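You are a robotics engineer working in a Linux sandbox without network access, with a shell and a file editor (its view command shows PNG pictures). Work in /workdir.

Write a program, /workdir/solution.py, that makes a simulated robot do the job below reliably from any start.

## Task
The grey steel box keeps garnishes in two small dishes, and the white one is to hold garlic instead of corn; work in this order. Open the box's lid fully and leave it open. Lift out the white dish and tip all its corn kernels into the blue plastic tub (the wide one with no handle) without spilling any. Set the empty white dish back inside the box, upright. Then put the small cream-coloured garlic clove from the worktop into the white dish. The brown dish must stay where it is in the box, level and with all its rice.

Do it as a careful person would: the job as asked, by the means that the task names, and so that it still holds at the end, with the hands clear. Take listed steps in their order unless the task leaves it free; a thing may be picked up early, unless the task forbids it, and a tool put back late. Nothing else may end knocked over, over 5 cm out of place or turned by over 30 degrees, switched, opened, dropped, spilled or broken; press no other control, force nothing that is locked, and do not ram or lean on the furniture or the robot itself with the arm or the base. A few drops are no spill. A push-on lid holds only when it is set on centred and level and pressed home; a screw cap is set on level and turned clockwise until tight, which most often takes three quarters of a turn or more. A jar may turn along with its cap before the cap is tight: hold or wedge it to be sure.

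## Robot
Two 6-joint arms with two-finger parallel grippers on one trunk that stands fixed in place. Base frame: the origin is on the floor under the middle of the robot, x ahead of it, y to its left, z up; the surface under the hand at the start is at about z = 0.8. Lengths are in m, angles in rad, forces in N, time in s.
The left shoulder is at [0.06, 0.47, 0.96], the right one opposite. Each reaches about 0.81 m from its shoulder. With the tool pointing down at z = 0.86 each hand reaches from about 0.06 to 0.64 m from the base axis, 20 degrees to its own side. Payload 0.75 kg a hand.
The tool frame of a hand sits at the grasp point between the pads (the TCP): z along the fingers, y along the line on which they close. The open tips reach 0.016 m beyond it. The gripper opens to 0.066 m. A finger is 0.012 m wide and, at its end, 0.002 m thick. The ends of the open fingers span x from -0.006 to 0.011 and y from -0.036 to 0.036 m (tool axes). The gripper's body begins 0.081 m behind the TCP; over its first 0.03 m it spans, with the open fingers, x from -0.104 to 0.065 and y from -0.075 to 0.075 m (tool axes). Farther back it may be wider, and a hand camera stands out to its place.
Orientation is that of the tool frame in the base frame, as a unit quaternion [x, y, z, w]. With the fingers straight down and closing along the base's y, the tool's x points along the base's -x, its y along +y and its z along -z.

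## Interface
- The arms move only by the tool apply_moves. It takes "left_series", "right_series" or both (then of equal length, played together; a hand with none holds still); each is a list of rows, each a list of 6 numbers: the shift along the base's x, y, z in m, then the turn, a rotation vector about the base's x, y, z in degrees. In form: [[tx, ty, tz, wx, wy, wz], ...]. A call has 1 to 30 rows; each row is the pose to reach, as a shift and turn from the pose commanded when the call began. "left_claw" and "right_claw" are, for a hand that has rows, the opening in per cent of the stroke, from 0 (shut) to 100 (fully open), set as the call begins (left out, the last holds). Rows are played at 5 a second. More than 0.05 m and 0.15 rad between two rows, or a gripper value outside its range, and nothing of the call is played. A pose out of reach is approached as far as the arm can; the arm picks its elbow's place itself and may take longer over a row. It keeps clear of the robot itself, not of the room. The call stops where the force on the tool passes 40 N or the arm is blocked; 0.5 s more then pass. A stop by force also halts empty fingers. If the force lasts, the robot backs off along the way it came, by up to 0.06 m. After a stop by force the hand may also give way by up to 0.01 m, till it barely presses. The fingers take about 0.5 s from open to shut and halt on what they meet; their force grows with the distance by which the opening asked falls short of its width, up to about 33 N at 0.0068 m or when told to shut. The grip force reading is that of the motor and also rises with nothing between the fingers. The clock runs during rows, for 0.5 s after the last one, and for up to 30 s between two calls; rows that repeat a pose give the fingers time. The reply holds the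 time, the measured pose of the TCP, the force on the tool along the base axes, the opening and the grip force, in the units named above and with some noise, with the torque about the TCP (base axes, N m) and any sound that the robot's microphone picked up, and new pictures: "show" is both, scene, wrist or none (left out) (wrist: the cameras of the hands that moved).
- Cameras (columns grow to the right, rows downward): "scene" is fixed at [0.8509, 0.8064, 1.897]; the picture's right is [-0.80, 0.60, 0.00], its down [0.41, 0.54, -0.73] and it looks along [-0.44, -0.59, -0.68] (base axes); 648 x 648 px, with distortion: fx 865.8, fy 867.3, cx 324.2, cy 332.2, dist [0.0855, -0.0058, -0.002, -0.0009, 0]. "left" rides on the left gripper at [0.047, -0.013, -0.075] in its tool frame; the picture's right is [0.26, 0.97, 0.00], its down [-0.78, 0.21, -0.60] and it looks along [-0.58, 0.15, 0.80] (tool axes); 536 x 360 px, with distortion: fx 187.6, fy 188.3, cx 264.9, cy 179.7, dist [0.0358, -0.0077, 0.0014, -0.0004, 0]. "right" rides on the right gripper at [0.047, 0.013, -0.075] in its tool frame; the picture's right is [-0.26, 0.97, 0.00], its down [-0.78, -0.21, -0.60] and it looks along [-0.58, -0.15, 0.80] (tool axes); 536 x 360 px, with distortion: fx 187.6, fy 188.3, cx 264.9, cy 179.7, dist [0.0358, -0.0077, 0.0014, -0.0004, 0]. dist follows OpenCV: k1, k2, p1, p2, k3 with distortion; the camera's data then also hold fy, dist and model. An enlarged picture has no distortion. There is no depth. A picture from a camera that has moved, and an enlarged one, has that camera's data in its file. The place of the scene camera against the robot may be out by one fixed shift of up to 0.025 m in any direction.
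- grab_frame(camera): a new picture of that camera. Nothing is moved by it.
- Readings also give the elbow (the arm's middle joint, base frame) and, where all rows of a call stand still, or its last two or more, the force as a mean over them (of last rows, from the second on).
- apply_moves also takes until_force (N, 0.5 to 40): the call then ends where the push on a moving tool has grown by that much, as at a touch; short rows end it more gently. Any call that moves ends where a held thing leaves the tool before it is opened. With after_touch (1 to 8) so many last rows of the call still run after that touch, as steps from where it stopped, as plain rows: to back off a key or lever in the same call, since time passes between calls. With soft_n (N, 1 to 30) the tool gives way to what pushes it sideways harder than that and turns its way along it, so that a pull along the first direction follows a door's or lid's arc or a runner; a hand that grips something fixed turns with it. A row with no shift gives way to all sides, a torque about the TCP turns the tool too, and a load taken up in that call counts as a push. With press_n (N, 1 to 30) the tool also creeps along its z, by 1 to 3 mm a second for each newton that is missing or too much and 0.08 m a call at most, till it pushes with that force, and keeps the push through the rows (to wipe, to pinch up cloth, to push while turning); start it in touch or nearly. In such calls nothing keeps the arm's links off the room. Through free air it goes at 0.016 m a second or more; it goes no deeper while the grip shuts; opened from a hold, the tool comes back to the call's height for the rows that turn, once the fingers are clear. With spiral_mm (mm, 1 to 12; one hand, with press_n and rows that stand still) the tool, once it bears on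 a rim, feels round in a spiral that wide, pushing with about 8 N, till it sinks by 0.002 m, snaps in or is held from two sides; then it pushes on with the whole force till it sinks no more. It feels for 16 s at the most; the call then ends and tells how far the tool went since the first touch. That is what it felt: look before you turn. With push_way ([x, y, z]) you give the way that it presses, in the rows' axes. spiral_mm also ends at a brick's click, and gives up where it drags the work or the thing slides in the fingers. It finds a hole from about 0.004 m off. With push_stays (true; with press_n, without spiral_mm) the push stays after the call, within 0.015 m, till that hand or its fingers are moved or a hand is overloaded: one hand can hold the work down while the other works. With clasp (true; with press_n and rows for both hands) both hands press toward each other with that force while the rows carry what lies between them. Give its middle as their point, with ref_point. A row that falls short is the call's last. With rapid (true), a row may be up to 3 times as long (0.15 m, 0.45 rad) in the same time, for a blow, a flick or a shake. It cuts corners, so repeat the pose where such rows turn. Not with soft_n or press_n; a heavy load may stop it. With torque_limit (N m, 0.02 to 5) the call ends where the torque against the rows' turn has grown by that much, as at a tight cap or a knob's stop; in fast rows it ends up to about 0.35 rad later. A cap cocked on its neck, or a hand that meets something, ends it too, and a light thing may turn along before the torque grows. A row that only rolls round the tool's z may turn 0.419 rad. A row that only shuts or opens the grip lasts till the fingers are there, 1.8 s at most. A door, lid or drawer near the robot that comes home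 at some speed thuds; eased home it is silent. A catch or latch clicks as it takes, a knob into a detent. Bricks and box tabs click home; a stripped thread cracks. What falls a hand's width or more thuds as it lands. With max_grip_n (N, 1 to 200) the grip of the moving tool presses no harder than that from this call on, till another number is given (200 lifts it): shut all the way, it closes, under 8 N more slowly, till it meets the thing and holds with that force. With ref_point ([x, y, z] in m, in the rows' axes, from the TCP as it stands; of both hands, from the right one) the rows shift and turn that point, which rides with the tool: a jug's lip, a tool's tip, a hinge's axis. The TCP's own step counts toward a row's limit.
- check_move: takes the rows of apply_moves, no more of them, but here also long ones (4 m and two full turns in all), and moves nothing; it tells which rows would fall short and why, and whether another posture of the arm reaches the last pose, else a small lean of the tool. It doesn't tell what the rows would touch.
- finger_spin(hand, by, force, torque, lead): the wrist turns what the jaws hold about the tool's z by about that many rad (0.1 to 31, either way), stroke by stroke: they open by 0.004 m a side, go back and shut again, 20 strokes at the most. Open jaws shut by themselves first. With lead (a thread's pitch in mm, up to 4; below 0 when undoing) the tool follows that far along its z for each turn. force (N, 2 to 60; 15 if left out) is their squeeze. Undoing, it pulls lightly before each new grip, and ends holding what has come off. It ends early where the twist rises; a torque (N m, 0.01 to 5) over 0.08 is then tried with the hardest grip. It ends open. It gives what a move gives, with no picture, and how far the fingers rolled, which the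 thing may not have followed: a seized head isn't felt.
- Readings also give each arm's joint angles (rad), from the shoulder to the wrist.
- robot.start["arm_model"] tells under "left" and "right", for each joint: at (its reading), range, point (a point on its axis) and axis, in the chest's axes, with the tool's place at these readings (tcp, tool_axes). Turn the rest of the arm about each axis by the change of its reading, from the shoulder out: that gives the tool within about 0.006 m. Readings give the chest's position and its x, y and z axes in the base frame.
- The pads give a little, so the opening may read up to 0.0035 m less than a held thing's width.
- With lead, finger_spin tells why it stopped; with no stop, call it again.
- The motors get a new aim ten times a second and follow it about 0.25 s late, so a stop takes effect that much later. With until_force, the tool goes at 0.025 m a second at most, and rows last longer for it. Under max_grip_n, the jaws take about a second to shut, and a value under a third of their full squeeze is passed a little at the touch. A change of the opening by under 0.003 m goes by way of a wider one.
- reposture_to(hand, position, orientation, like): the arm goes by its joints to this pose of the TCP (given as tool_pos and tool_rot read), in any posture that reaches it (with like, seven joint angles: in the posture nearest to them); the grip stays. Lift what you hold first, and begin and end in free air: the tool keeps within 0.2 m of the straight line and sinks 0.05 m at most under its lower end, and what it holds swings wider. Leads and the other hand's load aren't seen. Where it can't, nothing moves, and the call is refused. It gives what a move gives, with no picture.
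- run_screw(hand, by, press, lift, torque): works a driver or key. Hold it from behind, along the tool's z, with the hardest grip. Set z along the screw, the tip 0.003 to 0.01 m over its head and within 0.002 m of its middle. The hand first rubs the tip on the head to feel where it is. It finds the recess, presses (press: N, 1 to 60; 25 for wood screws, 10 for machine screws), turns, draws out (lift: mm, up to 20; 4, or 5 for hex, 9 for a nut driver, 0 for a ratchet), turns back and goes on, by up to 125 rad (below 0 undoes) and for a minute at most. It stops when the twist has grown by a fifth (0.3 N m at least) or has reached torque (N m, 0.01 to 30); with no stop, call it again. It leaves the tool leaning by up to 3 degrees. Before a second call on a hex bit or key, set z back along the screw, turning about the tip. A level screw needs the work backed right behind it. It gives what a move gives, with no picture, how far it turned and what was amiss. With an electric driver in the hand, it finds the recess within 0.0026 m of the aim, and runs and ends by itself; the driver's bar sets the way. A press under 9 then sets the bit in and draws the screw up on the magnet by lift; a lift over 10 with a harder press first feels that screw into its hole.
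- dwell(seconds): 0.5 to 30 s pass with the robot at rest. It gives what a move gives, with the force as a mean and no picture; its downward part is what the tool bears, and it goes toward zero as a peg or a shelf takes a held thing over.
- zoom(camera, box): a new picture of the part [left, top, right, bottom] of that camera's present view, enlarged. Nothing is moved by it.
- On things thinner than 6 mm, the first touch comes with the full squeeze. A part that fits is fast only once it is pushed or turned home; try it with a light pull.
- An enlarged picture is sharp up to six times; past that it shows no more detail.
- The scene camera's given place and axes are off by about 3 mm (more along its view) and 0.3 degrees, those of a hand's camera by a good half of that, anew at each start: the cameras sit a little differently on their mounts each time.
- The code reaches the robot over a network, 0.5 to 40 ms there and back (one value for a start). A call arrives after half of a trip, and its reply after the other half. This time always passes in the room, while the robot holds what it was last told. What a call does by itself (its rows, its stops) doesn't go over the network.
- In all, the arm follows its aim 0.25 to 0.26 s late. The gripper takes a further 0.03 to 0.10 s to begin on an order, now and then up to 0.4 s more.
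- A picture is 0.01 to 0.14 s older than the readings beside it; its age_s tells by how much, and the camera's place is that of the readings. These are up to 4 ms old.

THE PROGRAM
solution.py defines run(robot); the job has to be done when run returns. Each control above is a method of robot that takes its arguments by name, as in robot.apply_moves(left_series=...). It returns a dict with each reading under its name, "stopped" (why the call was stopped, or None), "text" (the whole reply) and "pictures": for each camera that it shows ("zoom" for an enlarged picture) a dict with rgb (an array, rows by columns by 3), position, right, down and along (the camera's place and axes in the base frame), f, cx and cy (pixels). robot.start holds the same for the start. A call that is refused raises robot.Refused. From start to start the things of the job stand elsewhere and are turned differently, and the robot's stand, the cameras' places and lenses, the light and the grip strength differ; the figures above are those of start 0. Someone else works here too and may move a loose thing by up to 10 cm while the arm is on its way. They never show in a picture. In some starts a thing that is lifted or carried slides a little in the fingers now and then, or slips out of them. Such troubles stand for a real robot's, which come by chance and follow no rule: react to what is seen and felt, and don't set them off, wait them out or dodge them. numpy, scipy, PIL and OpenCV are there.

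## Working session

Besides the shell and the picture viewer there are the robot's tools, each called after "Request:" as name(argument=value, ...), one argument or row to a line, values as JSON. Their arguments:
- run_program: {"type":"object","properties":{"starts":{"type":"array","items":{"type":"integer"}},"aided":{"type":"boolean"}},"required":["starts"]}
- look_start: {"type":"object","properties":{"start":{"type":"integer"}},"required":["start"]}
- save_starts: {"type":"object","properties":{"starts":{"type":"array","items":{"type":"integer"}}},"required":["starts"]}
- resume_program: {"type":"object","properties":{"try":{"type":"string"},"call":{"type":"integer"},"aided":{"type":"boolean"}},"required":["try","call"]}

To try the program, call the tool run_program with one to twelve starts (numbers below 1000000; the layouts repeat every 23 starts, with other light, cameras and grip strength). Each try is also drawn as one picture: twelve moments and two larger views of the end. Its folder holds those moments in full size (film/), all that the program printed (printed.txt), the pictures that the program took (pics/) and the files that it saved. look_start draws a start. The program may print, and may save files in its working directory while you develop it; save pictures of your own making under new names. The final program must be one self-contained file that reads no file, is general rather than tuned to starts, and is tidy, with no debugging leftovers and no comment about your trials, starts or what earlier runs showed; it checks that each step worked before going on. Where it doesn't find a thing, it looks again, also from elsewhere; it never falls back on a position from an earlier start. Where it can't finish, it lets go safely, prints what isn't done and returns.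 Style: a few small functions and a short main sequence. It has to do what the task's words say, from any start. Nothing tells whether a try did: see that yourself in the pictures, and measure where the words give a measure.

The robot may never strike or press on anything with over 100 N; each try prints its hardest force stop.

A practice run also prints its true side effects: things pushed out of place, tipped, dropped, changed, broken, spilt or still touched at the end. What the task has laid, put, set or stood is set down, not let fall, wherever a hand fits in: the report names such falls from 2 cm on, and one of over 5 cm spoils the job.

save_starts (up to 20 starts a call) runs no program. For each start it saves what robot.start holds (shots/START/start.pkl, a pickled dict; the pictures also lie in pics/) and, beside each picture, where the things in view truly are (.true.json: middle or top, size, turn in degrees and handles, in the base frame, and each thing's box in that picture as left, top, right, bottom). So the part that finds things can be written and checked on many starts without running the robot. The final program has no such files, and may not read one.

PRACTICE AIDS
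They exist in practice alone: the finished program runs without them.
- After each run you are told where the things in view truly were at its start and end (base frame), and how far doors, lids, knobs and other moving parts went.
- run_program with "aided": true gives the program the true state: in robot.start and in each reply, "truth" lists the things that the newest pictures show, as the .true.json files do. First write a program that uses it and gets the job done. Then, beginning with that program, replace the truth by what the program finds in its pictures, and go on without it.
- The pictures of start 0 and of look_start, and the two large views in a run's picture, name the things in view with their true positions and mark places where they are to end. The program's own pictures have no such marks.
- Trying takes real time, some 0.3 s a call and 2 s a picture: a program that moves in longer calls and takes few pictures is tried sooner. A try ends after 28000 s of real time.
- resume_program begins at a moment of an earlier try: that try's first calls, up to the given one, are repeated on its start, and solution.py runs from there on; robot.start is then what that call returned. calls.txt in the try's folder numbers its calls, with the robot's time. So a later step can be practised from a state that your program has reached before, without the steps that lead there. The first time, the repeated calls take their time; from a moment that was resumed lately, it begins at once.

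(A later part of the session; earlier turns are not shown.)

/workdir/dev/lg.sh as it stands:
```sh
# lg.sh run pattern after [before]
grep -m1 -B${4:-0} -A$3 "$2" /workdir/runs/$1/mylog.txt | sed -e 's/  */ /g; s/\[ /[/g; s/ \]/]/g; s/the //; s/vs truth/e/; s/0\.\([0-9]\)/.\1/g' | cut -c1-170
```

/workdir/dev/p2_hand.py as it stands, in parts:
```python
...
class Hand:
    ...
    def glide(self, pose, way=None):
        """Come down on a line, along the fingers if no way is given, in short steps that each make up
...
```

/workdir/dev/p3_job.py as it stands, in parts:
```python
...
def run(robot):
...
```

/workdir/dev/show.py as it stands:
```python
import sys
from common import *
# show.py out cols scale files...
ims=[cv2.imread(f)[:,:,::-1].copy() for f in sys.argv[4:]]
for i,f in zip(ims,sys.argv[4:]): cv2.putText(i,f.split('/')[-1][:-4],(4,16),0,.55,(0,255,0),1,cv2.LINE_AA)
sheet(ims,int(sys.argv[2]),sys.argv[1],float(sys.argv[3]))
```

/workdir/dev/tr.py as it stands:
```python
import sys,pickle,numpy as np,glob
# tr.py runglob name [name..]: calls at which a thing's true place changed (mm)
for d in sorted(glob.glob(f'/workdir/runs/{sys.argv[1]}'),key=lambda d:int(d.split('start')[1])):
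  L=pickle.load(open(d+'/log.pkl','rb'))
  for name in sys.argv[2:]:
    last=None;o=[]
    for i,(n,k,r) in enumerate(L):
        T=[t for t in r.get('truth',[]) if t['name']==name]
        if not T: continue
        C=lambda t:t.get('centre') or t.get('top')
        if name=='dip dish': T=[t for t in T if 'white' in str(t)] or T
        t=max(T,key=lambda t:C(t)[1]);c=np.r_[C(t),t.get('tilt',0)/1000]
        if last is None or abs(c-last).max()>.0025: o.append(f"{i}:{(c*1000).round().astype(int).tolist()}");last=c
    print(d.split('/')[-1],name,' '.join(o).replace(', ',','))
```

```bash
cd /workdir/dev; for s in 4 8 12 16; do echo == $s; grep -E "glide|astray|Trouble|^stop" ../runs/015_start$s/mylog.txt | sed -e 's/  */ /g; s/\[ /[/g; s/ \]/]/g; s/the //; s/0\.\([0-9]\)/.\1/g; s/glide \[[^]]*\]//; s/\[\[/|/' | cut -c1-130; done | head -70; python tr.py '015_start*' 'garlic clove' | cut -c1-250
```

```text
== 4
22 r  err [-.2 .8 -.4] w .0402 |-1,-2,-2 0,0,0 1,0,0 0,1,1 1,1,1 2,1,3 1,0,0 0,1,0]]
50 l  err [-.2 -.3 .1] w .0168 |-3,1,-5 0,1,-2 -1,2,-1 0,0,0 1,-1,1 2,-2,3 1,0,-1 0,0,0]]
58 l  err [-1.2 -.9 .6] w .0168 |-2,-1,3 0,1,-2 -1,3,-4 1,1,-1 0,1,0 -2,0,1 -1,-1,1]]
83 l  err [1. -1.4 7.2] w .0034 |0,2,-1 0,0,0 0,0,1 -1,-1,0 -1,0,0 0,1,-1 0,0,0 0,0,1 0,0,3 2,-2,5 -2,3,-9]]
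101 r  err [2.8 4.2 24.7] w .0398 |-3,-5,-5 1,2,0 2,3,5 0,-3,-5]]
111 r  err [-.8 .3 12.4] w .0402 |3,2,3 1,0,1 0,0,1 -1,1,0 -1,0,1 -1,0,-1 -1,0,3 0,0,6 1,-1,-11]]
astray [-.9065 -5.2873 1.2142] .8016758628758629
124 r  err [-.6 -.1 -.8] w .0171 |0,1,0 0,-1,-1 1,0,1 1,0,0 0,0,1 0,-1,-1 0,0,1 -1,0,-1]]
132 r  err [.5 -.1 2.1] w .0171 |-2,-1,-3 -1,0,-2 0,0,0 1,1,3 2,1,1 1,0,-1 1,0,2]]
== 8
22 r  err [1.4 1.4 .3] w .0401 |0,0,-1 0,0,0 0,-1,0 -1,0,0 0,-1,-1 -2,-1,-2 -2,-2,-2 1,1,0]]
50 l  err [.4 -1. -.4] w .0172 |-2,3,-2 0,-1,0 1,-1,4 0,0,0 0,0,-1 -1,1,0 -1,1,-3 0,-1,0]]
58 l  err [1.1 .4 .1] w .0172 |-2,0,1 -1,0,-1 0,-1,0 0,0,0 0,0,1 1,1,-2 1,0,0]]
81 l  err [-.7 1.3 16.6] w .0023 |0,0,-2 1,-1,-3 -1,2,-13 0,0,12 1,-2,3 -1,1,-8 -1,1,-3 0,0,5 -1,1,-4]]
105 r  err [.1 .1 -.1] w .0394 |0,0,0 -2,1,0 -2,1,0 0,1,0 0,-1,-2 0,-1,-2 0,-1,-2 0,0,0]]
stop 112 stopped in row 1 (right hand): force on the tool passed its limit 
113 r  err [2.1 5.8 19.2] w .0379 |1,2,6 -1,1,0 0,-1,-1 0,-2,-2 -1,0,2 -1,-1,5 -1,3,7]]
astray [11.4285 -4.3415 .0626] .8081600113667746
122 r  err [-.5 .1 24.1] w .0401 |-3,1,0 -1,-1,0 1,0,4 0,1,5 0,-1,-2]]
133 r  err [-1.6 -.4 3.7] w .041 |1,0,1 -1,1,6 0,0,0 -1,0,0 0,0,1 0,0,0 0,0,-1 -1,-1,-2 -1,-1,1 -2,0,4]]
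Trouble: garlic is no longer where it was
153 r  err [1. .5 33.8] w .0399 |-2,-2,-17 0,-2,-1 0,0,9 0,1,-5]]
164 r  err [0. .4 1.9] w .0398 |3,1,8 1,1,5 -1,0,4 0,1,5 -1,0,0 0,0,0 -1,1,0 0,0,2 1,1,5 -1,-1,-9]]
astray [1.7526 5.4424 2.7997] .7995971767709024
178 r  err [.1 .2 .2] w .0156 |-1,0,0 1,0,1 0,-1,0 0,-1,0 1,0,0 1,0,-1 -1,0,-1 0,0,1 0,0,0]]
187 r  err [-.1 .2 3.3] w .0156 |0,0,1 0,1,0 0,0,0 0,0,0 0,0,0 0,-1,0 0,0,3 0,0,3]]
== 12
22 r  err [.1 -.6 -1.1] w .04 |-2,-2,-4 0,0,0 1,1,1 3,1,2 2,1,2 0,0,1 0,0,-1 0,-1,-1]]
44 l  err [-4.4 11.6 25.3] w .0171 |-2,1,8 2,0,-9]]
55 l  err [.5 -.5 0.] w .0171 |2,-1,14 -1,0,3 -2,4,-9 1,-2,1 -1,1,-2 0,-1,1 0,0,1 0,1,0 0,0,0 1,-1,0]]
stop 58 stopped in row 2 (left hand): force on the tool passed its limit a
stop 59 stopped in row 3 (left hand): force on the tool passed its limit a
82 l  err [.5 -1.2 2.9] w .0029 |-1,0,-7 -1,0,0 0,-1,6 -1,0,1 0,0,-1 1,0,0 1,1,0 1,1,0 1,1,0 1,0,2 1,-1,3]]
103 r  err [.6 -.8 .3] w .04 |-2,2,8 -1,0,0 0,0,-1 1,1,0 1,0,0 0,-1,0 1,-1,0]]
111 r  err [.6 -.5 11.3] w .0402 |-2,0,-1 1,0,0 1,0,1 1,-1,0 1,-1,2 1,0,5 -2,1,-9]]
astray [2.2842 -3.7607 1.2904] .8006290284822473
123 r  err [-.3 .2 .6] w .0189 |2,1,7 1,-1,4 0,-1,3 0,-1,0 0,-1,-1 0,0,0 0,0,1]]
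132 r  err [1.1 .3 4.7] w .0186 |-3,1,-1 0,1,1 0,-1,0 0,-1,-1 0,-1,0 0,0,2 1,0,5 -2,1,-8]]
== 16
22 r  err [-.5 -.5 -.8] w .0399 |0,0,-1 0,0,0 0,1,0 0,1,0 0,0,0 0,0,-1 0,0,0 0,0,-1]]
50 l  err [.7 -1.3 .8] w .0167 |-3,2,1 1,2,-1 2,1,0 0,0,0 0,0,0 0,-1,0 0,0,0 1,-1,1]]
58 l  err [-1. 1.3 -2.6] w .0167 |-2,1,-1 -1,1,-1 1,-1,1 1,0,2 1,0,2 0,0,-1 -1,1,-3]]
84 l  err [1.5 -2.1 6.6] w .0021 |0,1,-2 0,1,1 0,0,-1 0,-1,2 -1,-1,-1 -1,0,-1 -2,1,-3 -1,1,-2 0,0,1 0,0,4 2,-2,6 -3,3,-11]]
104 l  err [-.2 0. .1] w .0399 |-4,-1,0 0,2,-2 -1,3,-5 0,-1,-1 0,0,1 1,1,0 0,0,0 0,0,0]]
Trouble: garlic is no longer where it was
124 r  err [3.7 3.6 23.7] w .0398 |-2,-3,-4 2,0,0 3,3,5 -3,-2,-5]]
134 r  err [-.5 .2 1.9] w .0398 |3,1,5 1,0,0 1,0,0 0,0,0 -1,0,-1 -1,0,1 -1,0,1 -1,0,5 1,0,-7]]
astray [-.7485 -1.0902 .6556] .8003601234841807
143 r  err [-.4 -1.5 23.5] w .0153 |0,-1,-14 0,-1,-4 0,-1,5 0,1,-5]]
153 r  err [-.4 .6 1.1] w .0152 |0,-1,13 3,2,6 1,0,-1 0,-1,0 0,-1,0 0,0,-1 0,1,1 0,0,0 0,1,1]]
015_start4 garlic clove 0:[266,31,807,0] 113:[259,30,807,22] 114:[259,26,866,22] 115:[414,-13,908,22] 117:[422,-18,896,22] 118:[422,-19,883,22] 119:[423,-19,877,22] 120:[423,-19,870,22] 121:[423,-19,867,22] 122:[422,-19,862,22] 124:[421,-19,856,22] 1
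015_start8 garlic clove 0:[252,89,807,0] 125:[255,83,807,20] 126:[269,23,807,20] 166:[277,25,807,19] 167:[275,21,865,22] 168:[423,-61,921,19] 170:[427,-62,908,19] 171:[428,-62,897,19] 172:[427,-63,885,19] 173:[428,-63,877,19] 174:[428,-62,871,19] 175
015_start12 garlic clove 0:[320,0,807,0] 113:[315,-3,807,2] 114:[314,-7,866,3] 115:[417,-105,893,3] 117:[421,-107,889,3] 118:[420,-108,878,3] 119:[419,-108,871,3] 120:[419,-108,865,3] 121:[419,-108,860,3] 122:[418,-107,857,3] 125:[420,-106,843,3] 126
015_start16 garlic clove 0:[303,-99,807,0] 99:[281,-47,807,20] 100:[272,-22,806,23] 136:[275,-24,807,22] 137:[269,-27,869,24] 138:[415,-54,907,15] 140:[419,-70,882,16] 146:[424,-65,864,15] 147:[421,-68,846,15] 148:[421,-69,837,15] 149:[421,-69,831,15
```

```bash
cd /workdir/dev; sh lg.sh 015_start8 "best the garlic" 16 | cut -c1-120; python show.py /tmp/a.png 2 1.0 ../runs/015_start8/v{097,106,114,123}.jpg $(ls ../runs/015_start8/film/*_1[4-7]?s.png | head -2) 2>&1 | tail -1; ls ../runs/015_start8/film
```

```text
best garlic 39.6 [array([0. , 0. , .016, 12.063, 10. , 0.]), array([0. , .002, .022, 48.182, 0. , -30.])]
92 l t144 to [.3 .38 1.1] [-20. 0. 0.] err [3.2 .1 1.8] F [13. -6. 6.] w .0661 
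93 r t149 to [.2325 .0633 .9629] [72. 5. 72.] err [-.9 -4.7 -2.2] F [-9. -29. -8.] w .0248 
94 r grip .066 w .0658 moved [-.1 1.6 -.1]
 see 95 r garlic [.256 .0953 .8 -1.134] e [4. 6.3 -0.] [.22, .31, .04]
96 r t156 to [.242 .0923 .8999] [12. 10. 0.] err [-1.1 -1.8 3.4] F [3. 7. 6.] w .0394 
 see 97 r garlic [.2493 .0967 .8 .8499] e [-2.7 7.7 0.] [.28, .36, .06]
105 r glide [.2426 .0952 .8576] err [.1 .1 -.1] w .0394 [[0,0,0 -2,1,0 -2,1,0 0,1,0 0,-1,-2 0,-1,-2 0,-1,-2 0,0,0]]
 see 106 r garlic [.2467 .0965 .8001 .9164] e [-5.3 7.5 .1] [.21, .39, .07]
stop 112 stopped in row 1 (right hand): force on the tool passed its limit 
113 r glide [.2488 .097 .8065] err [2.1 5.8 19.2] w .0379 [[1,2,6 -1,1,0 0,-1,-1 0,-2,-2 -1,0,2 -1,-1,5 -1,3,7]]
 see 114 r garlic [.2405 .0963 .8073 .6752] e [-11.5 7.3 7.3] [.32, .34, .01]
astray [11.4285 -4.3415 .0626] .8081600113667746
115 r t171 to [.2372 .0969 .9025] [12. 10. 0.] err [.9 -.5 -2.7] F [-0. -4. -9.] w .0379 
116 r t172 to [.2264 .0933 .9072] [12. 10. 0.] err [1.9 2.9 -.8] F [6. 22. 4.] w .0401 
 see 117 r garlic [.2454 .0975 .8082 .3137] e [-6.6 8.5 8.2] [.27, .35, .04]
122 r glide [.2387 .0961 .8657] err [-.5 .1 24.1] w .0401 [[-3,1,0 -1,-1,0 1,0,4 0,1,5 0,-1,-2]]
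00_0s.png
01_19s.png
02_39s.png
03_55s.png
04_75s.png
05_95s.png
06_113s.png
07_136s.png
08_165s.png
09_194s.png
10_237s.png
11_273s.png
```

View /tmp/a.png

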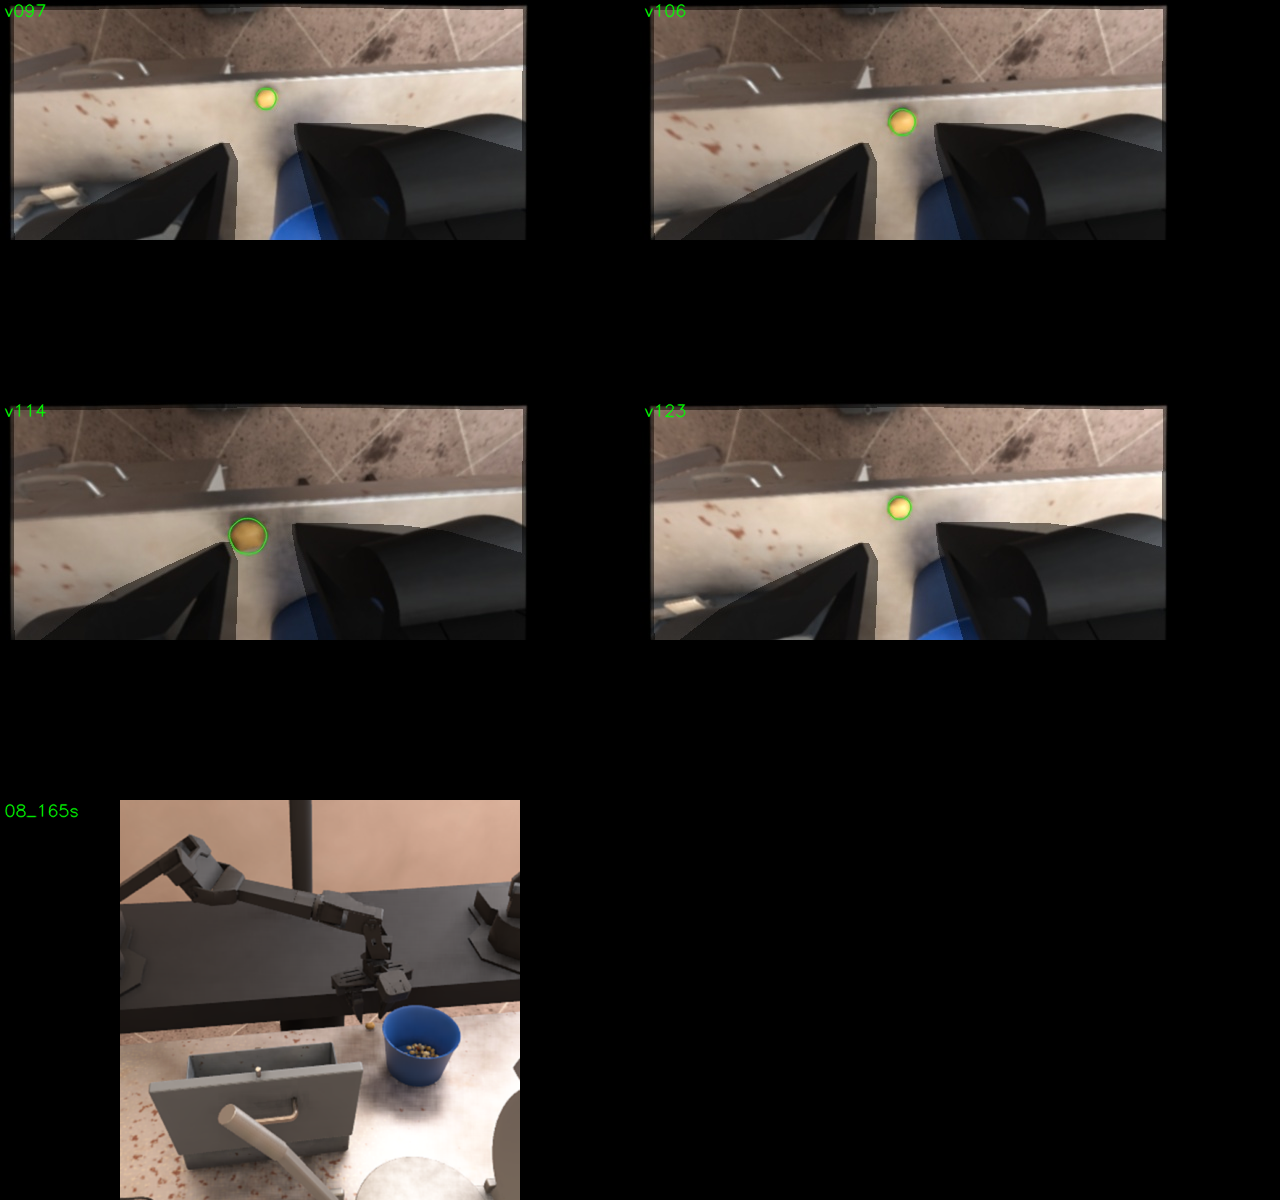

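```bash
cd /workdir/dev
grep -h "see.*tub" ../runs/01[45]*/mylog.txt | awk 'NR%3==0' | sed 's/.*vs truth//; s/  */ /g' | tr '\n' ' ' | cut -c1-900; python - <<'E'
import glob,os,subprocess,re
fs=[]
for s in (4,8,12):
    d=f'/workdir/runs/015_start{s}';n=[int(l.split()[1]) for l in open(d+'/mylog.txt') if 'see' in l and 'the tub' in l][2]
    V=sorted(glob.glob(d+'/v*.jpg'));k=V.index(d+'/v%03d.jpg'%n);fs+=V[k:k+3]
subprocess.run(['python','show.py','/tmp/a.png','3','0.8']+fs)
E
```

```text
 None None  [ 9.4 -4.5 -6.6] [0.68, 0.75, 0.01]  None None  None [0.24, 0.0, 0.0]  [-5.3 2. -3.3] [0.65, 0.76, 0.01]  [0.1 4.1 1.2] [0.51, 0.73, 0.07]  [ 2.6 9.9 -7.5] [0.7, 0.75, 0.02]  [-4.2 -1.6 0.7] [0.59, 0.77, 0.04]  [ 5.9 19.5 -3.1] [0.65, 0.75, 0.01]  [-9.7 -6.3 -1.4] [0.72, 0.75, 0.01]  [-6.8 -8. 3.6] [0.66, 0.75, 0.01]  [ -7.3 -24. -2.1] [0.69, 0.76, 0.01]  None None  None None  None None  None None  None None 
```

View /tmp/a.png

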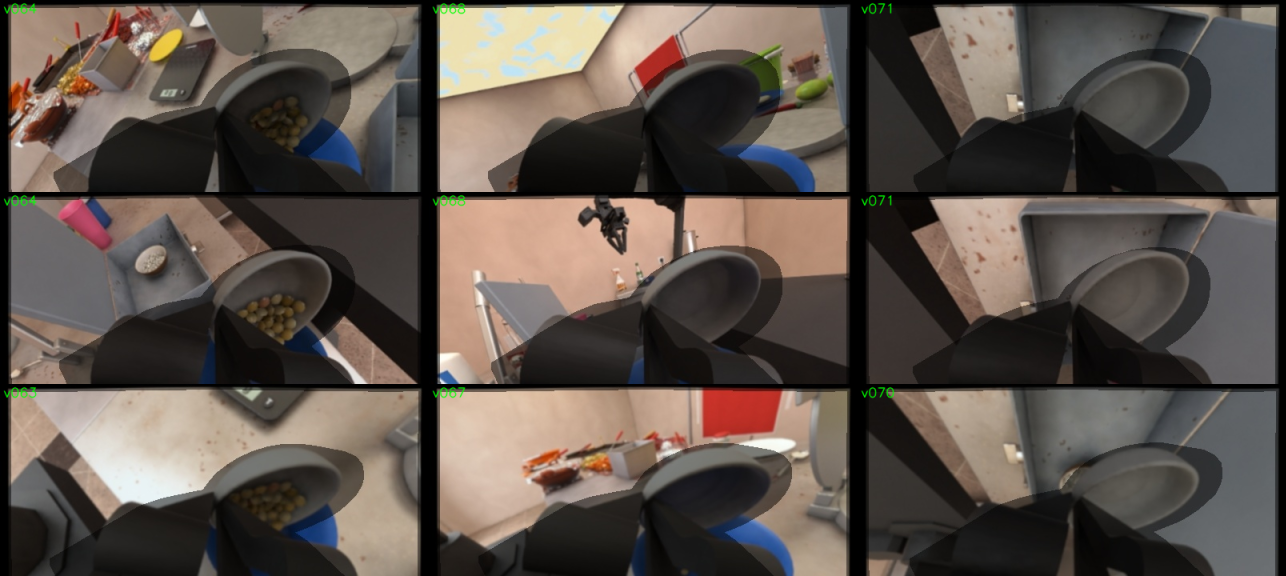

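```bash
cd /workdir; wc -l dev/*.py; cat dev/mk.sh
```

```text
    13 dev/c2.py
    18 dev/c3.py
    21 dev/c4.py
    22 dev/col.py
    25 dev/common.py
   708 dev/core.py
    23 dev/e1.py
    42 dev/e2.py
    23 dev/e3.py
    73 dev/fit0.py
    22 dev/g1.py
    32 dev/j1.py
    13 dev/j2.py
    11 dev/k2.py
    37 dev/kin.py
    55 dev/lib0.py
    24 dev/lib1.py
   214 dev/p1_see.py
   204 dev/p2_hand.py
   290 dev/p3_job.py
    68 dev/p9_dev.py
     6 dev/show.py
    11 dev/sum.py
    29 dev/t1.py
    17 dev/t2.py
    15 dev/t3.py
    18 dev/t4.py
    13 dev/t5.py
     5 dev/t6.py
    14 dev/tr.py
    15 dev/v1.py
  2081 total
cd /workdir/dev; cat p1_see.py p2_hand.py p3_job.py > core.py; cat core.py p9_dev.py > ../solution.py; python -m pyflakes core.py 2>/dev/null
```

```bash
cd /workdir; cat dev/p1_see.py
```

```text
"""Open the steel box, tip the white dish's corn into the blue tub, and put the garlic in the dish.

The hand cameras find each thing by fitting its known outline to the picture. Places are kept as
the hand that looked reads them, so that the arm's own errors cancel in the move that follows.
A pose is [x, y, z, heading, lean, roll] in m and degrees: the fingers lean from straight down
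toward the heading, and roll about their own axis.
"""
from collections import namedtuple
from contextlib import suppress
from itertools import product
from types import SimpleNamespace

import cv2
import numpy as np
from numpy.linalg import norm
from scipy.optimize import minimize
from scipy.spatial.transform import Rotation

WORKTOP = 0.8
BOX_HALF = np.array([0.09, 0.125])
BOX_FLOOR, BOX_WALL, BOX_TOP = 0.004, 0.065, 0.08
HINGE = np.array([0.09, 0.0, BOX_WALL])
HANDLE = np.array([-0.04, 0.0, 0.106])
DISH_RADIUS, DISH_HEIGHT, DISH_OFF_MIDDLE = 0.0422, 0.03, 0.057
TUB_RADIUS, TUB_HEIGHT = 0.0665, 0.09

ARM_LENGTH, WRIST_TO_TCP, FULL_OPENING = 0.606, 0.2, 0.066
STAND_EDGE, STAND_TOP = 0.19, 0.835
TRAVEL_HEIGHT = 0.96
LIFT, CARRY = 0.085, 0.13
TRIES = 3
THINNEST_GRIP = 0.0008
DISH_WALL_SLOPE = 18
PINCH_RADIUS, PINCH_ABOVE_RIM, PINCH_OPENING = 0.0415, 0.003, 0.017
GARLIC_MIDDLE, GARLIC_OPENING, DISH_BOTTOM = 0.007, 0.04, 0.006
PADS = np.array([0.002, 0.0, 0.009])
POUR = [(15, 0.06, 0.05), (45, 0.03, 0.04), (78, 0.008, 0.02), (122, 0.008, 0.015)]


class Failure(Exception):
    """A step could not be done."""


# ---------------------------------------------------------------- geometry

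def about(axis, degrees):
    return Rotation.from_euler(axis, degrees, degrees=True)


def orientation(pose):
    return about("ZYZ", np.transpose([pose[3], 180 - pose[4], pose[5]]))


def direction(degrees):
    return np.array([np.cos(np.radians(degrees)), np.sin(np.radians(degrees)), 0.0])


def bearing(vector):
    return np.degrees(np.arctan2(vector[1], vector[0]))


def up(height):
    return np.array([0.0, 0.0, height])


def rings(*layers):
    """Points on level circles, each given as (radius, height)."""
    return np.array([r * direction(a) + up(z) for r, z in layers for a in range(0, 360, 10)])


def finger(side, width):
    """Corners of one finger in the tool frame."""
    return np.array([[0.002 + x * min(0.006 + 0.3 * back, 0.022), side * (width / 2 + y * (0.003 + 0.34 * back)), 0.016 - back]
                     for back in np.linspace(0, 0.076, 9) for x in (-1, 1) for y in (0, 1)])


# ---------------------------------------------------------------- seeing

def grey_paint(r, g, b):
    glare = np.maximum(b - 0.2, 0)
    return np.where(b - r > 0.55, 0, np.clip(b - r - glare, 0, 0.3))


def blue(r, g, b):
    return np.clip(b - r - 0.3, 0, 0.8)


def pale(r, g, b):
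    return np.clip(r, -1.0, 0.1)


def yellow(r, g, b):
    return np.clip(g - b - 0.7 * np.abs(r - g - 0.1), 0, 0.6)


Thing = namedtuple("Thing", "name shape colour contrast foot step height_slack", defaults=[0.008])
BOX = Thing("the box", np.array(list(product(*zip(-BOX_HALF, BOX_HALF), (0, BOX_TOP)))),
            grey_paint, 0.1, WORKTOP, 0.02)
TUB = Thing("the tub", rings((0.047, 0), (TUB_RADIUS, TUB_HEIGHT)), blue, 0.4, WORKTOP, 0.02)
DISH = Thing("the white dish", rings((0.02, 0.002), (0.035, 0.016), (DISH_RADIUS, DISH_HEIGHT - 0.001)),
             pale, 0.28, WORKTOP + BOX_FLOOR, 0.012)
CORN = Thing("the corn", rings((0.028, 0.015)), yellow, 0.1, WORKTOP + BOX_FLOOR, 0.01)
GARLIC = Thing("the garlic", rings((0.004, 0.001), (0.0076, 0.004), (0.0087, 0.007), (0.0076, 0.0105), (0.004, 0.0135)),
               yellow, 0.18, WORKTOP, 0.006, 0.0007)


class View:
    """One picture of a hand camera, without distortion, and the part that the hand leaves free."""

    def __init__(self, picture, tcp, hidden):
        self.lens = np.array([[picture["f"], 0, picture["cx"]], [0, picture["fy"], picture["cy"]], [0, 0, 1]])
        self.axes = np.array([picture["right"], picture["down"], picture["along"]])
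        self.eye, self.tcp = np.array(picture["position"]), tcp
        rgb = cv2.undistort(np.float32(picture["rgb"]) + 4, self.lens, np.array(picture["dist"]))
        self.tone = np.log(cv2.GaussianBlur(np.maximum(rgb, 4), (0, 0), 0.7))
        blocked = np.uint8(rgb.min(axis=2) < 3.9)
        for body in hidden:
            cv2.fillConvexPoly(blocked, cv2.convexHull(np.int32(self.pixels(body))), 1)
        self.free = cv2.dilate(blocked, np.ones((9, 9))) == 0

    def pixels(self, points):
        seen = (points - self.eye) @ (self.lens @ self.axes).T
        return np.float32(seen[:, :2] / np.maximum(seen[:, 2:], 0.005))

    def worktop_tone(self):
        """The worktop's colour, from the warmer of the pixels that it may fill."""
        grid = np.array(list(product(np.arange(0.26, 0.55, 0.005), np.arange(-0.4, 0.5, 0.005), [WORKTOP])))
        u, v = np.int32(self.pixels(grid)).T
        inside = (u >= 0) & (v >= 0) & (u < self.free.shape[1]) & (v < self.free.shape[0])
        u, v = u[inside], v[inside]
        tones = self.tone[v, u][self.free[v, u]]
        warmth = tones[:, 0] - tones[:, 2]
        return np.median(tones[warmth > np.percentile(warmth, 70)], axis=0)

    def summer(self, values):
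        """A function that gives the sum of the values, and the free area, within a convex outline."""
        layers = np.dstack([values * self.free, self.free])
        totals = np.pad(np.cumsum(layers, axis=1, dtype=float), ((0, 0), (1, 0), (0, 0)))

        def total(outline):
            hull = cv2.convexHull(outline)[:, 0]
            hull = np.roll(hull, -hull[:, 1].argmin(), axis=0)
            low = hull[:, 1].argmax()
            rows = np.arange(max(int(np.ceil(hull[0, 1])), 0), min(int(hull[low, 1]) + 1, len(totals)))
            ends = []
            for side in (hull[:low + 1], np.vstack([hull[:1], hull[:low - 1:-1]])):
                at = np.clip(np.interp(rows, side[:, 1], side[:, 0]) + 0.5, 0, totals.shape[1] - 1.001)
                k, part = at.astype(int), at[:, None] % 1
                ends.append((totals[rows, k] * (1 - part) + totals[rows, k + 1] * part).sum(axis=0))
            return ends[0] - ends[1]
        return total

    def contrast(self, total, points):
        """Mean value inside an outline and in a band round it; None where too little is in view."""
        outline = self.pixels(points)
        middle = outline.mean(axis=0)
        inner, outer = total(outline), total(middle + 1.35 * (outline - middle))
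        band = outer - inner
        if inner[1] < np.clip(0.3 * cv2.contourArea(cv2.convexHull(outline)), 20, 8000) or band[1] < 0.12 * inner[1]:
            return None
        return inner[0] / inner[1], band[0] / band[1]

    def fit(self, thing, total, start, yaw):
        """Slide, turn and tilt the thing's outline until it best covers the thing in the picture."""
        middle = thing.shape.mean(axis=0)
        sight = (start + middle - self.eye) / (self.eye - start - middle)[2]
        slack = np.array([0.04, 0.04, thing.height_slack, 0.2, 0.05, 0.05])
        weight = 0.1 * np.sqrt(total(self.pixels(thing.shape + start))[1])

        def placed(x):
            """The outline's points as seen, and the foot's place with the hand's tilt error taken out."""
            tilt = Rotation.from_rotvec([x[4], x[5], 0])
            centre = start + middle + [x[0], x[1], 0] - x[2] * sight
            points = centre + (tilt * Rotation.from_rotvec(up(np.radians(yaw) + x[3]))).apply(thing.shape - middle)
            return points, self.tcp + tilt.inv().apply(centre - self.tcp) - middle

        def cost(x):
            points, foot = placed(x)
            return weight * np.sum((np.r_[foot - start, x[3:]] / slack) ** 2) - total(self.pixels(points))[0]

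        x = np.zeros(6)
        for size in (0.6, -0.4, 0.2):
            corners = np.vstack([x, x + size * np.diag([thing.step, thing.step, *slack[2:]])])
            x = minimize(cost, x, method="Nelder-Mead", options=dict(initial_simplex=corners, maxfev=350)).x
        points, foot = placed(x)
        return np.r_[foot, yaw + np.degrees(x[3])], points

    def find(self, thing, near, within, allowed=None):
        """[x, y, z, yaw] of the middle of the thing's foot, or None if it is not seen near there."""
        values = thing.colour(*self.tone.transpose(2, 0, 1))
        total = self.summer(values)
        best, start, levels = 0, None, None
        for dx, dy in product(*[np.arange(-half, half + 1e-6, thing.step) for half in np.broadcast_to(within, 2)]):
            spot = np.array([near[0] + dx, near[1] + dy, thing.foot])
            means = self.contrast(total, thing.shape + spot)
            if means and means[0] - means[1] > best and (allowed is None or allowed(spot)):
                best, start, levels = means[0] - means[1], spot, means
        if best < thing.contrast / 2:
            return None
        evidence = self.summer(np.clip((values - np.mean(levels)) / (best / 2), -1, 1))
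        place, self.outline = self.fit(thing, evidence, start, near[3] if len(near) > 3 else 0)
        means = self.contrast(total, self.outline)
        self.last = (best, means, self.outline)
        return place if means and means[0] - means[1] > thing.contrast else None

    def yellow_area(self, dish):
        """How much of the dish's inside is yellower than the rest of it, in square metres."""
        inside = np.zeros(self.free.shape, np.uint8)
        outline = self.pixels(rings((0.036, DISH_HEIGHT)) + dish[:3])
        cv2.fillConvexPoly(inside, cv2.convexHull(np.int32(outline)), 1)
        tones = self.tone[(inside > 0) & self.free]
        tint = (tones[:, 0] + tones[:, 1]) / 2 - tones[:, 2]
        return np.pi * 0.036 ** 2 * np.sum(tint > np.percentile(tint, 25) + 0.15) / inside.sum()
```

```bash
cd /workdir; cat dev/p2_hand.py
```

```text
# ---------------------------------------------------------------- planning

def shifted(pose, shift):
    return pose + np.r_[shift, 0, 0, 0]


def drawn_back(pose, distance):
    return shifted(pose, orientation(pose).apply([0, 0, -distance]))


def raised(pose, height):
    return shifted(pose, up(height))


def in_box(box, point):
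    """A point given in the box's own frame, in the base frame."""
    return box[:3] + about("z", box[3]).apply(point)


def path(poses, step):
    """The rows that lead from the first pose through the others."""
    rows = []
    for a, b in zip(poses, poses[1:]):
        count = max(norm(b[:3] - a[:3]) / step, np.abs(b[3:] - a[3:]).sum() / 8, 1)
        rows += list(np.linspace(a, b, int(np.ceil(count)) + 1)[1:])
    return rows


def gripper(width):
    """Points on the fingers, the rail, the camera mounts and the wrist, in the tool frame."""
    rail = product((-0.03, 0, 0.03), np.linspace(-0.075, 0.075, 11), (-0.081, -0.12))
    mounts = product(np.linspace(-0.104, 0.065, 12), (-0.03, 0, 0.03), (-0.081, -0.12))
    wrist = rings((0.045, -0.16), (0.045, -0.2), (0.045, -0.24))[::3]
    return np.vstack([finger(-1, width), finger(1, width), list(rail), list(mounts), wrist])


def outside(points, low, high):
    gap = np.maximum(np.array(low) - points, points - high)
    return norm(np.maximum(gap, 0), axis=1) + np.minimum(gap.max(axis=1), 0)


def clearance(poses, body, box, vessels):
    """The least distance from the body to the open box, the things behind it, the stand and round vessels."""
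    points = np.vstack([orientation(pose).apply(body) + pose[:3] for pose in poses])
    local = about("z", -box[3]).apply(points - box[:3])
    inner = BOX_HALF - 0.003
    walls = np.maximum(outside(local, [*-BOX_HALF, -1], [*BOX_HALF, BOX_WALL]),
                       -outside(local, [*-inner, -1], [*inner, 1]))
    hook = outside(local, [-0.123, -0.055, 0.015], [-0.09, 0.015, 0.05])
    behind = outside(local, [BOX_HALF[0], -1, 0], [1, 1, 0.25])
    stand = outside(points, [-1, -1, 0], [STAND_EDGE, 1, STAND_TOP])
    rounds = [np.maximum(norm(points[:, :2] - place[:2], axis=1) - thing.shape[:, 0].max(),
                         points[:, 2] - place[2] - thing.shape[:, 2].max()) for thing, place in vessels]
    return np.min([walls, hook, behind, stand, *rounds])


# ---------------------------------------------------------------- one arm

class Hand:
    """One arm with its gripper and camera."""

    def __init__(self, robot, side):
        self.robot, self.side = robot, side
        self.shoulder = np.add(robot.start["arm_model"][side]["point"][1], robot.start["chest position"])
        self.read(robot.start)
        self.pose, self.commanded = np.r_[self.position, 0, 0, 0], self.rotation
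        self.white = None
        self.load = None

    def read(self, reply):
        self.position = np.array(reply[self.side + "_tool_pos"])
        self.rotation = Rotation.from_quat(reply[self.side + "_tool_rot"])
        self.width = reply[self.side + "_grip_width"]

    def reaches(self, *poses):
        """Whether the arm can take these poses well inside its length and its wrist's ranges."""
        poses = np.array(poses)
        tool = orientation(poses.T)
        span = poses[:, :3] - tool.apply(up(WRIST_TO_TCP)) - self.shoulder
        length = norm(span, axis=1)
        if length.max() > ARM_LENGTH - 0.017 or length.min() < 0.23:
            return False
        slope = np.degrees(np.arcsin(span[:, 2] / length) - np.arccos(length / ARM_LENGTH))
        wrist = about("ZY", np.c_[bearing(span.T), 90 - slope]).inv() * tool
        twist, bend, spin = np.abs(wrist.as_euler("ZYZ", degrees=True)).T
        return twist.max() < 130 and bend.min() > 15 and bend.max() < 120 and spin.max() < 165

    def within_reach(self, pose):
        """The pose, drawn in on the level if the arm is too short for it."""
        span = drawn_back(pose, WRIST_TO_TCP)[:3] - self.shoulder
        excess = norm(span[:2]) - np.sqrt((ARM_LENGTH - 0.011) ** 2 - span[2] ** 2)
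        return shifted(pose, -max(excess, 0) * direction(bearing(span)))

    def play(self, rows, **options):
        """Play rows in one call. Returns how many were done, and what stopped the rest."""
        series, turn = [], self.commanded
        for row in rows:
            wanted = (orientation(row) * turn.inv()).as_rotvec()
            turn = Rotation.from_rotvec(wanted * 0.145 / max(norm(wanted), 0.145)) * turn
            series.append([*(row - self.pose)[:3], *(turn * self.commanded.inv()).as_rotvec(degrees=True)])
        try:
            reply = self.robot.apply_moves(**{self.side + "_series": np.array(series).tolist()}, **options)
        except self.robot.Refused as refusal:
            raise Failure(f"a move was refused ({refusal})") from refusal
        self.read(reply)
        if not reply["stopped"] and "out of reach" not in reply["text"]:
            self.pose, self.commanded = rows[-1], turn
            return len(rows), None
        done = np.argmin([norm(row[:3] - self.position) + 0.2 * (orientation(row) * self.rotation.inv()).magnitude()
                          for row in rows])
        self.pose, self.commanded = np.r_[self.position, rows[done][3:]], self.rotation
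        if "left the tool" in reply["text"]:
            self.load = None
            raise Failure(f"what the {self.side} hand held slipped out")
        return done, reply["stopped"] or "out of reach"

    def claw(self, opening):
        return {} if opening is None else {self.side + "_claw": 100 * opening / FULL_OPENING}

    def move(self, *poses, step=0.03, opening=None):
        """Go through the poses. The joints' friction can pass for a touch, so it takes several stops to end it."""
        rows = [self.within_reach(row) for row in path([self.pose, *poses], step)]
        stops = 0
        while rows:
            done, trouble = self.play(rows[:22], **self.claw(opening))
            rows = rows[done:]
            if trouble:
                stops, rows = stops + 1, path([self.pose, *rows], step)
            if stops > 3:
                raise Failure(f"the {self.side} hand was held up ({trouble})")

    def glide(self, pose, way=None):
        """Come down on a line, along the fingers if no way is given, in short steps that each make up
        for the soft arm's straying. A touch ends it and is eased. Returns the height that is left."""
        way = orientation(pose).apply(up(1)) if way is None else way
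        rest = (pose[:3] - self.position) @ way
        free_lead = self.pose[:3] - self.position
        while rest > 0:
            rest = max(rest - np.clip(0.3 * rest, 0.0035, 0.012), 0)
            goal = shifted(pose, -rest * way)
            self.play([shifted(goal, self.pose[:3] - self.position)])
            lag = self.position[2] - goal[2]
            if lag < 0.0015:
                free_lead = self.pose[:3] - self.position
            elif lag > 0.0045 and rest < 0.022:
                self.play([np.r_[self.position + free_lead + up(0.002), pose[3:]]])
                break
        return self.position[2] - pose[2]

    def grip(self, opening, force=200):
        self.play([self.pose] * (5 if force > 8 else 10), max_grip_n=force, **self.claw(opening))

    def fingertips(self):
        """The height of the lowest point of the fingers."""
        return self.position[2] + self.rotation.apply(gripper(self.width))[:, 2].min()

    def travel(self, pose, opening=None):
        """Go to a pose by way of a height that clears the tub and the box."""
        ends = [np.r_[p[:2], max(p[2], TRAVEL_HEIGHT), p[3:]] for p in (self.pose, pose)]
        self.move(*ends, pose, opening=opening)

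    def park(self):
        side = np.sign(self.shoulder[1])
        self.travel(np.array([0.3, 0.38 * side, 1.1, -20 * side, 0, 0]))

    def vantage(self, point, distance):
        """The most upright pose that points the fingers at a point from a distance."""
        heading = bearing(point - self.shoulder)
        poses = [drawn_back(np.r_[point, heading, lean, heading], distance) for lean in range(0, 65, 5)]
        return next((pose for pose in poses if self.reaches(pose)), poses[-1])

    def look(self):
        picture = self.robot.grab_frame(camera=self.side)["pictures"][self.side]
        parts = [finger(-1, self.width), finger(1, self.width)] + ([] if self.load is None else [self.load])
        view = View(picture, self.position, [self.rotation.apply(p) + self.position for p in parts])
        if self.white is None:
            self.white = view.worktop_tone()
        view.tone -= self.white
        return view

    def search(self, thing, near, within, distance, **options):
        """Look for a thing from above where it should be, and if need be from round about."""
        for dx, dy in ((0, 0), (-0.06, 0), (0.07, 0), (-0.03, 0.12), (-0.03, -0.12)):
            point = np.array([near[0] + dx, near[1] + dy, thing.foot + thing.shape[:, 2].max()])
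            self.travel(self.vantage(point, distance))
            if self.load is None and self.width < FULL_OPENING - 0.005:
                self.grip(FULL_OPENING)
            place = self.look().find(thing, near, within, **options)
            if place is not None:
                return place
        raise Failure(f"{thing.name} was not found")

    def home_in(self, thing, place, offset, opening=None, distances=(0.085, 0.042)):
        """Approach a pose that is fixed to a thing, and look for the thing again from each distance."""
        self.travel(drawn_back(shifted(offset, place[:3]), distances[0]), opening=opening)
        for distance in distances:
            if distance < distances[0]:
                self.glide(drawn_back(shifted(offset, place[:3]), distance))
            seen = self.look().find(thing, place, 3 * thing.step)
            if seen is None or norm(seen[:2] - place[:2]) > 0.035:
                raise Failure(f"{thing.name} is no longer where it was")
            place = seen
        return place
```

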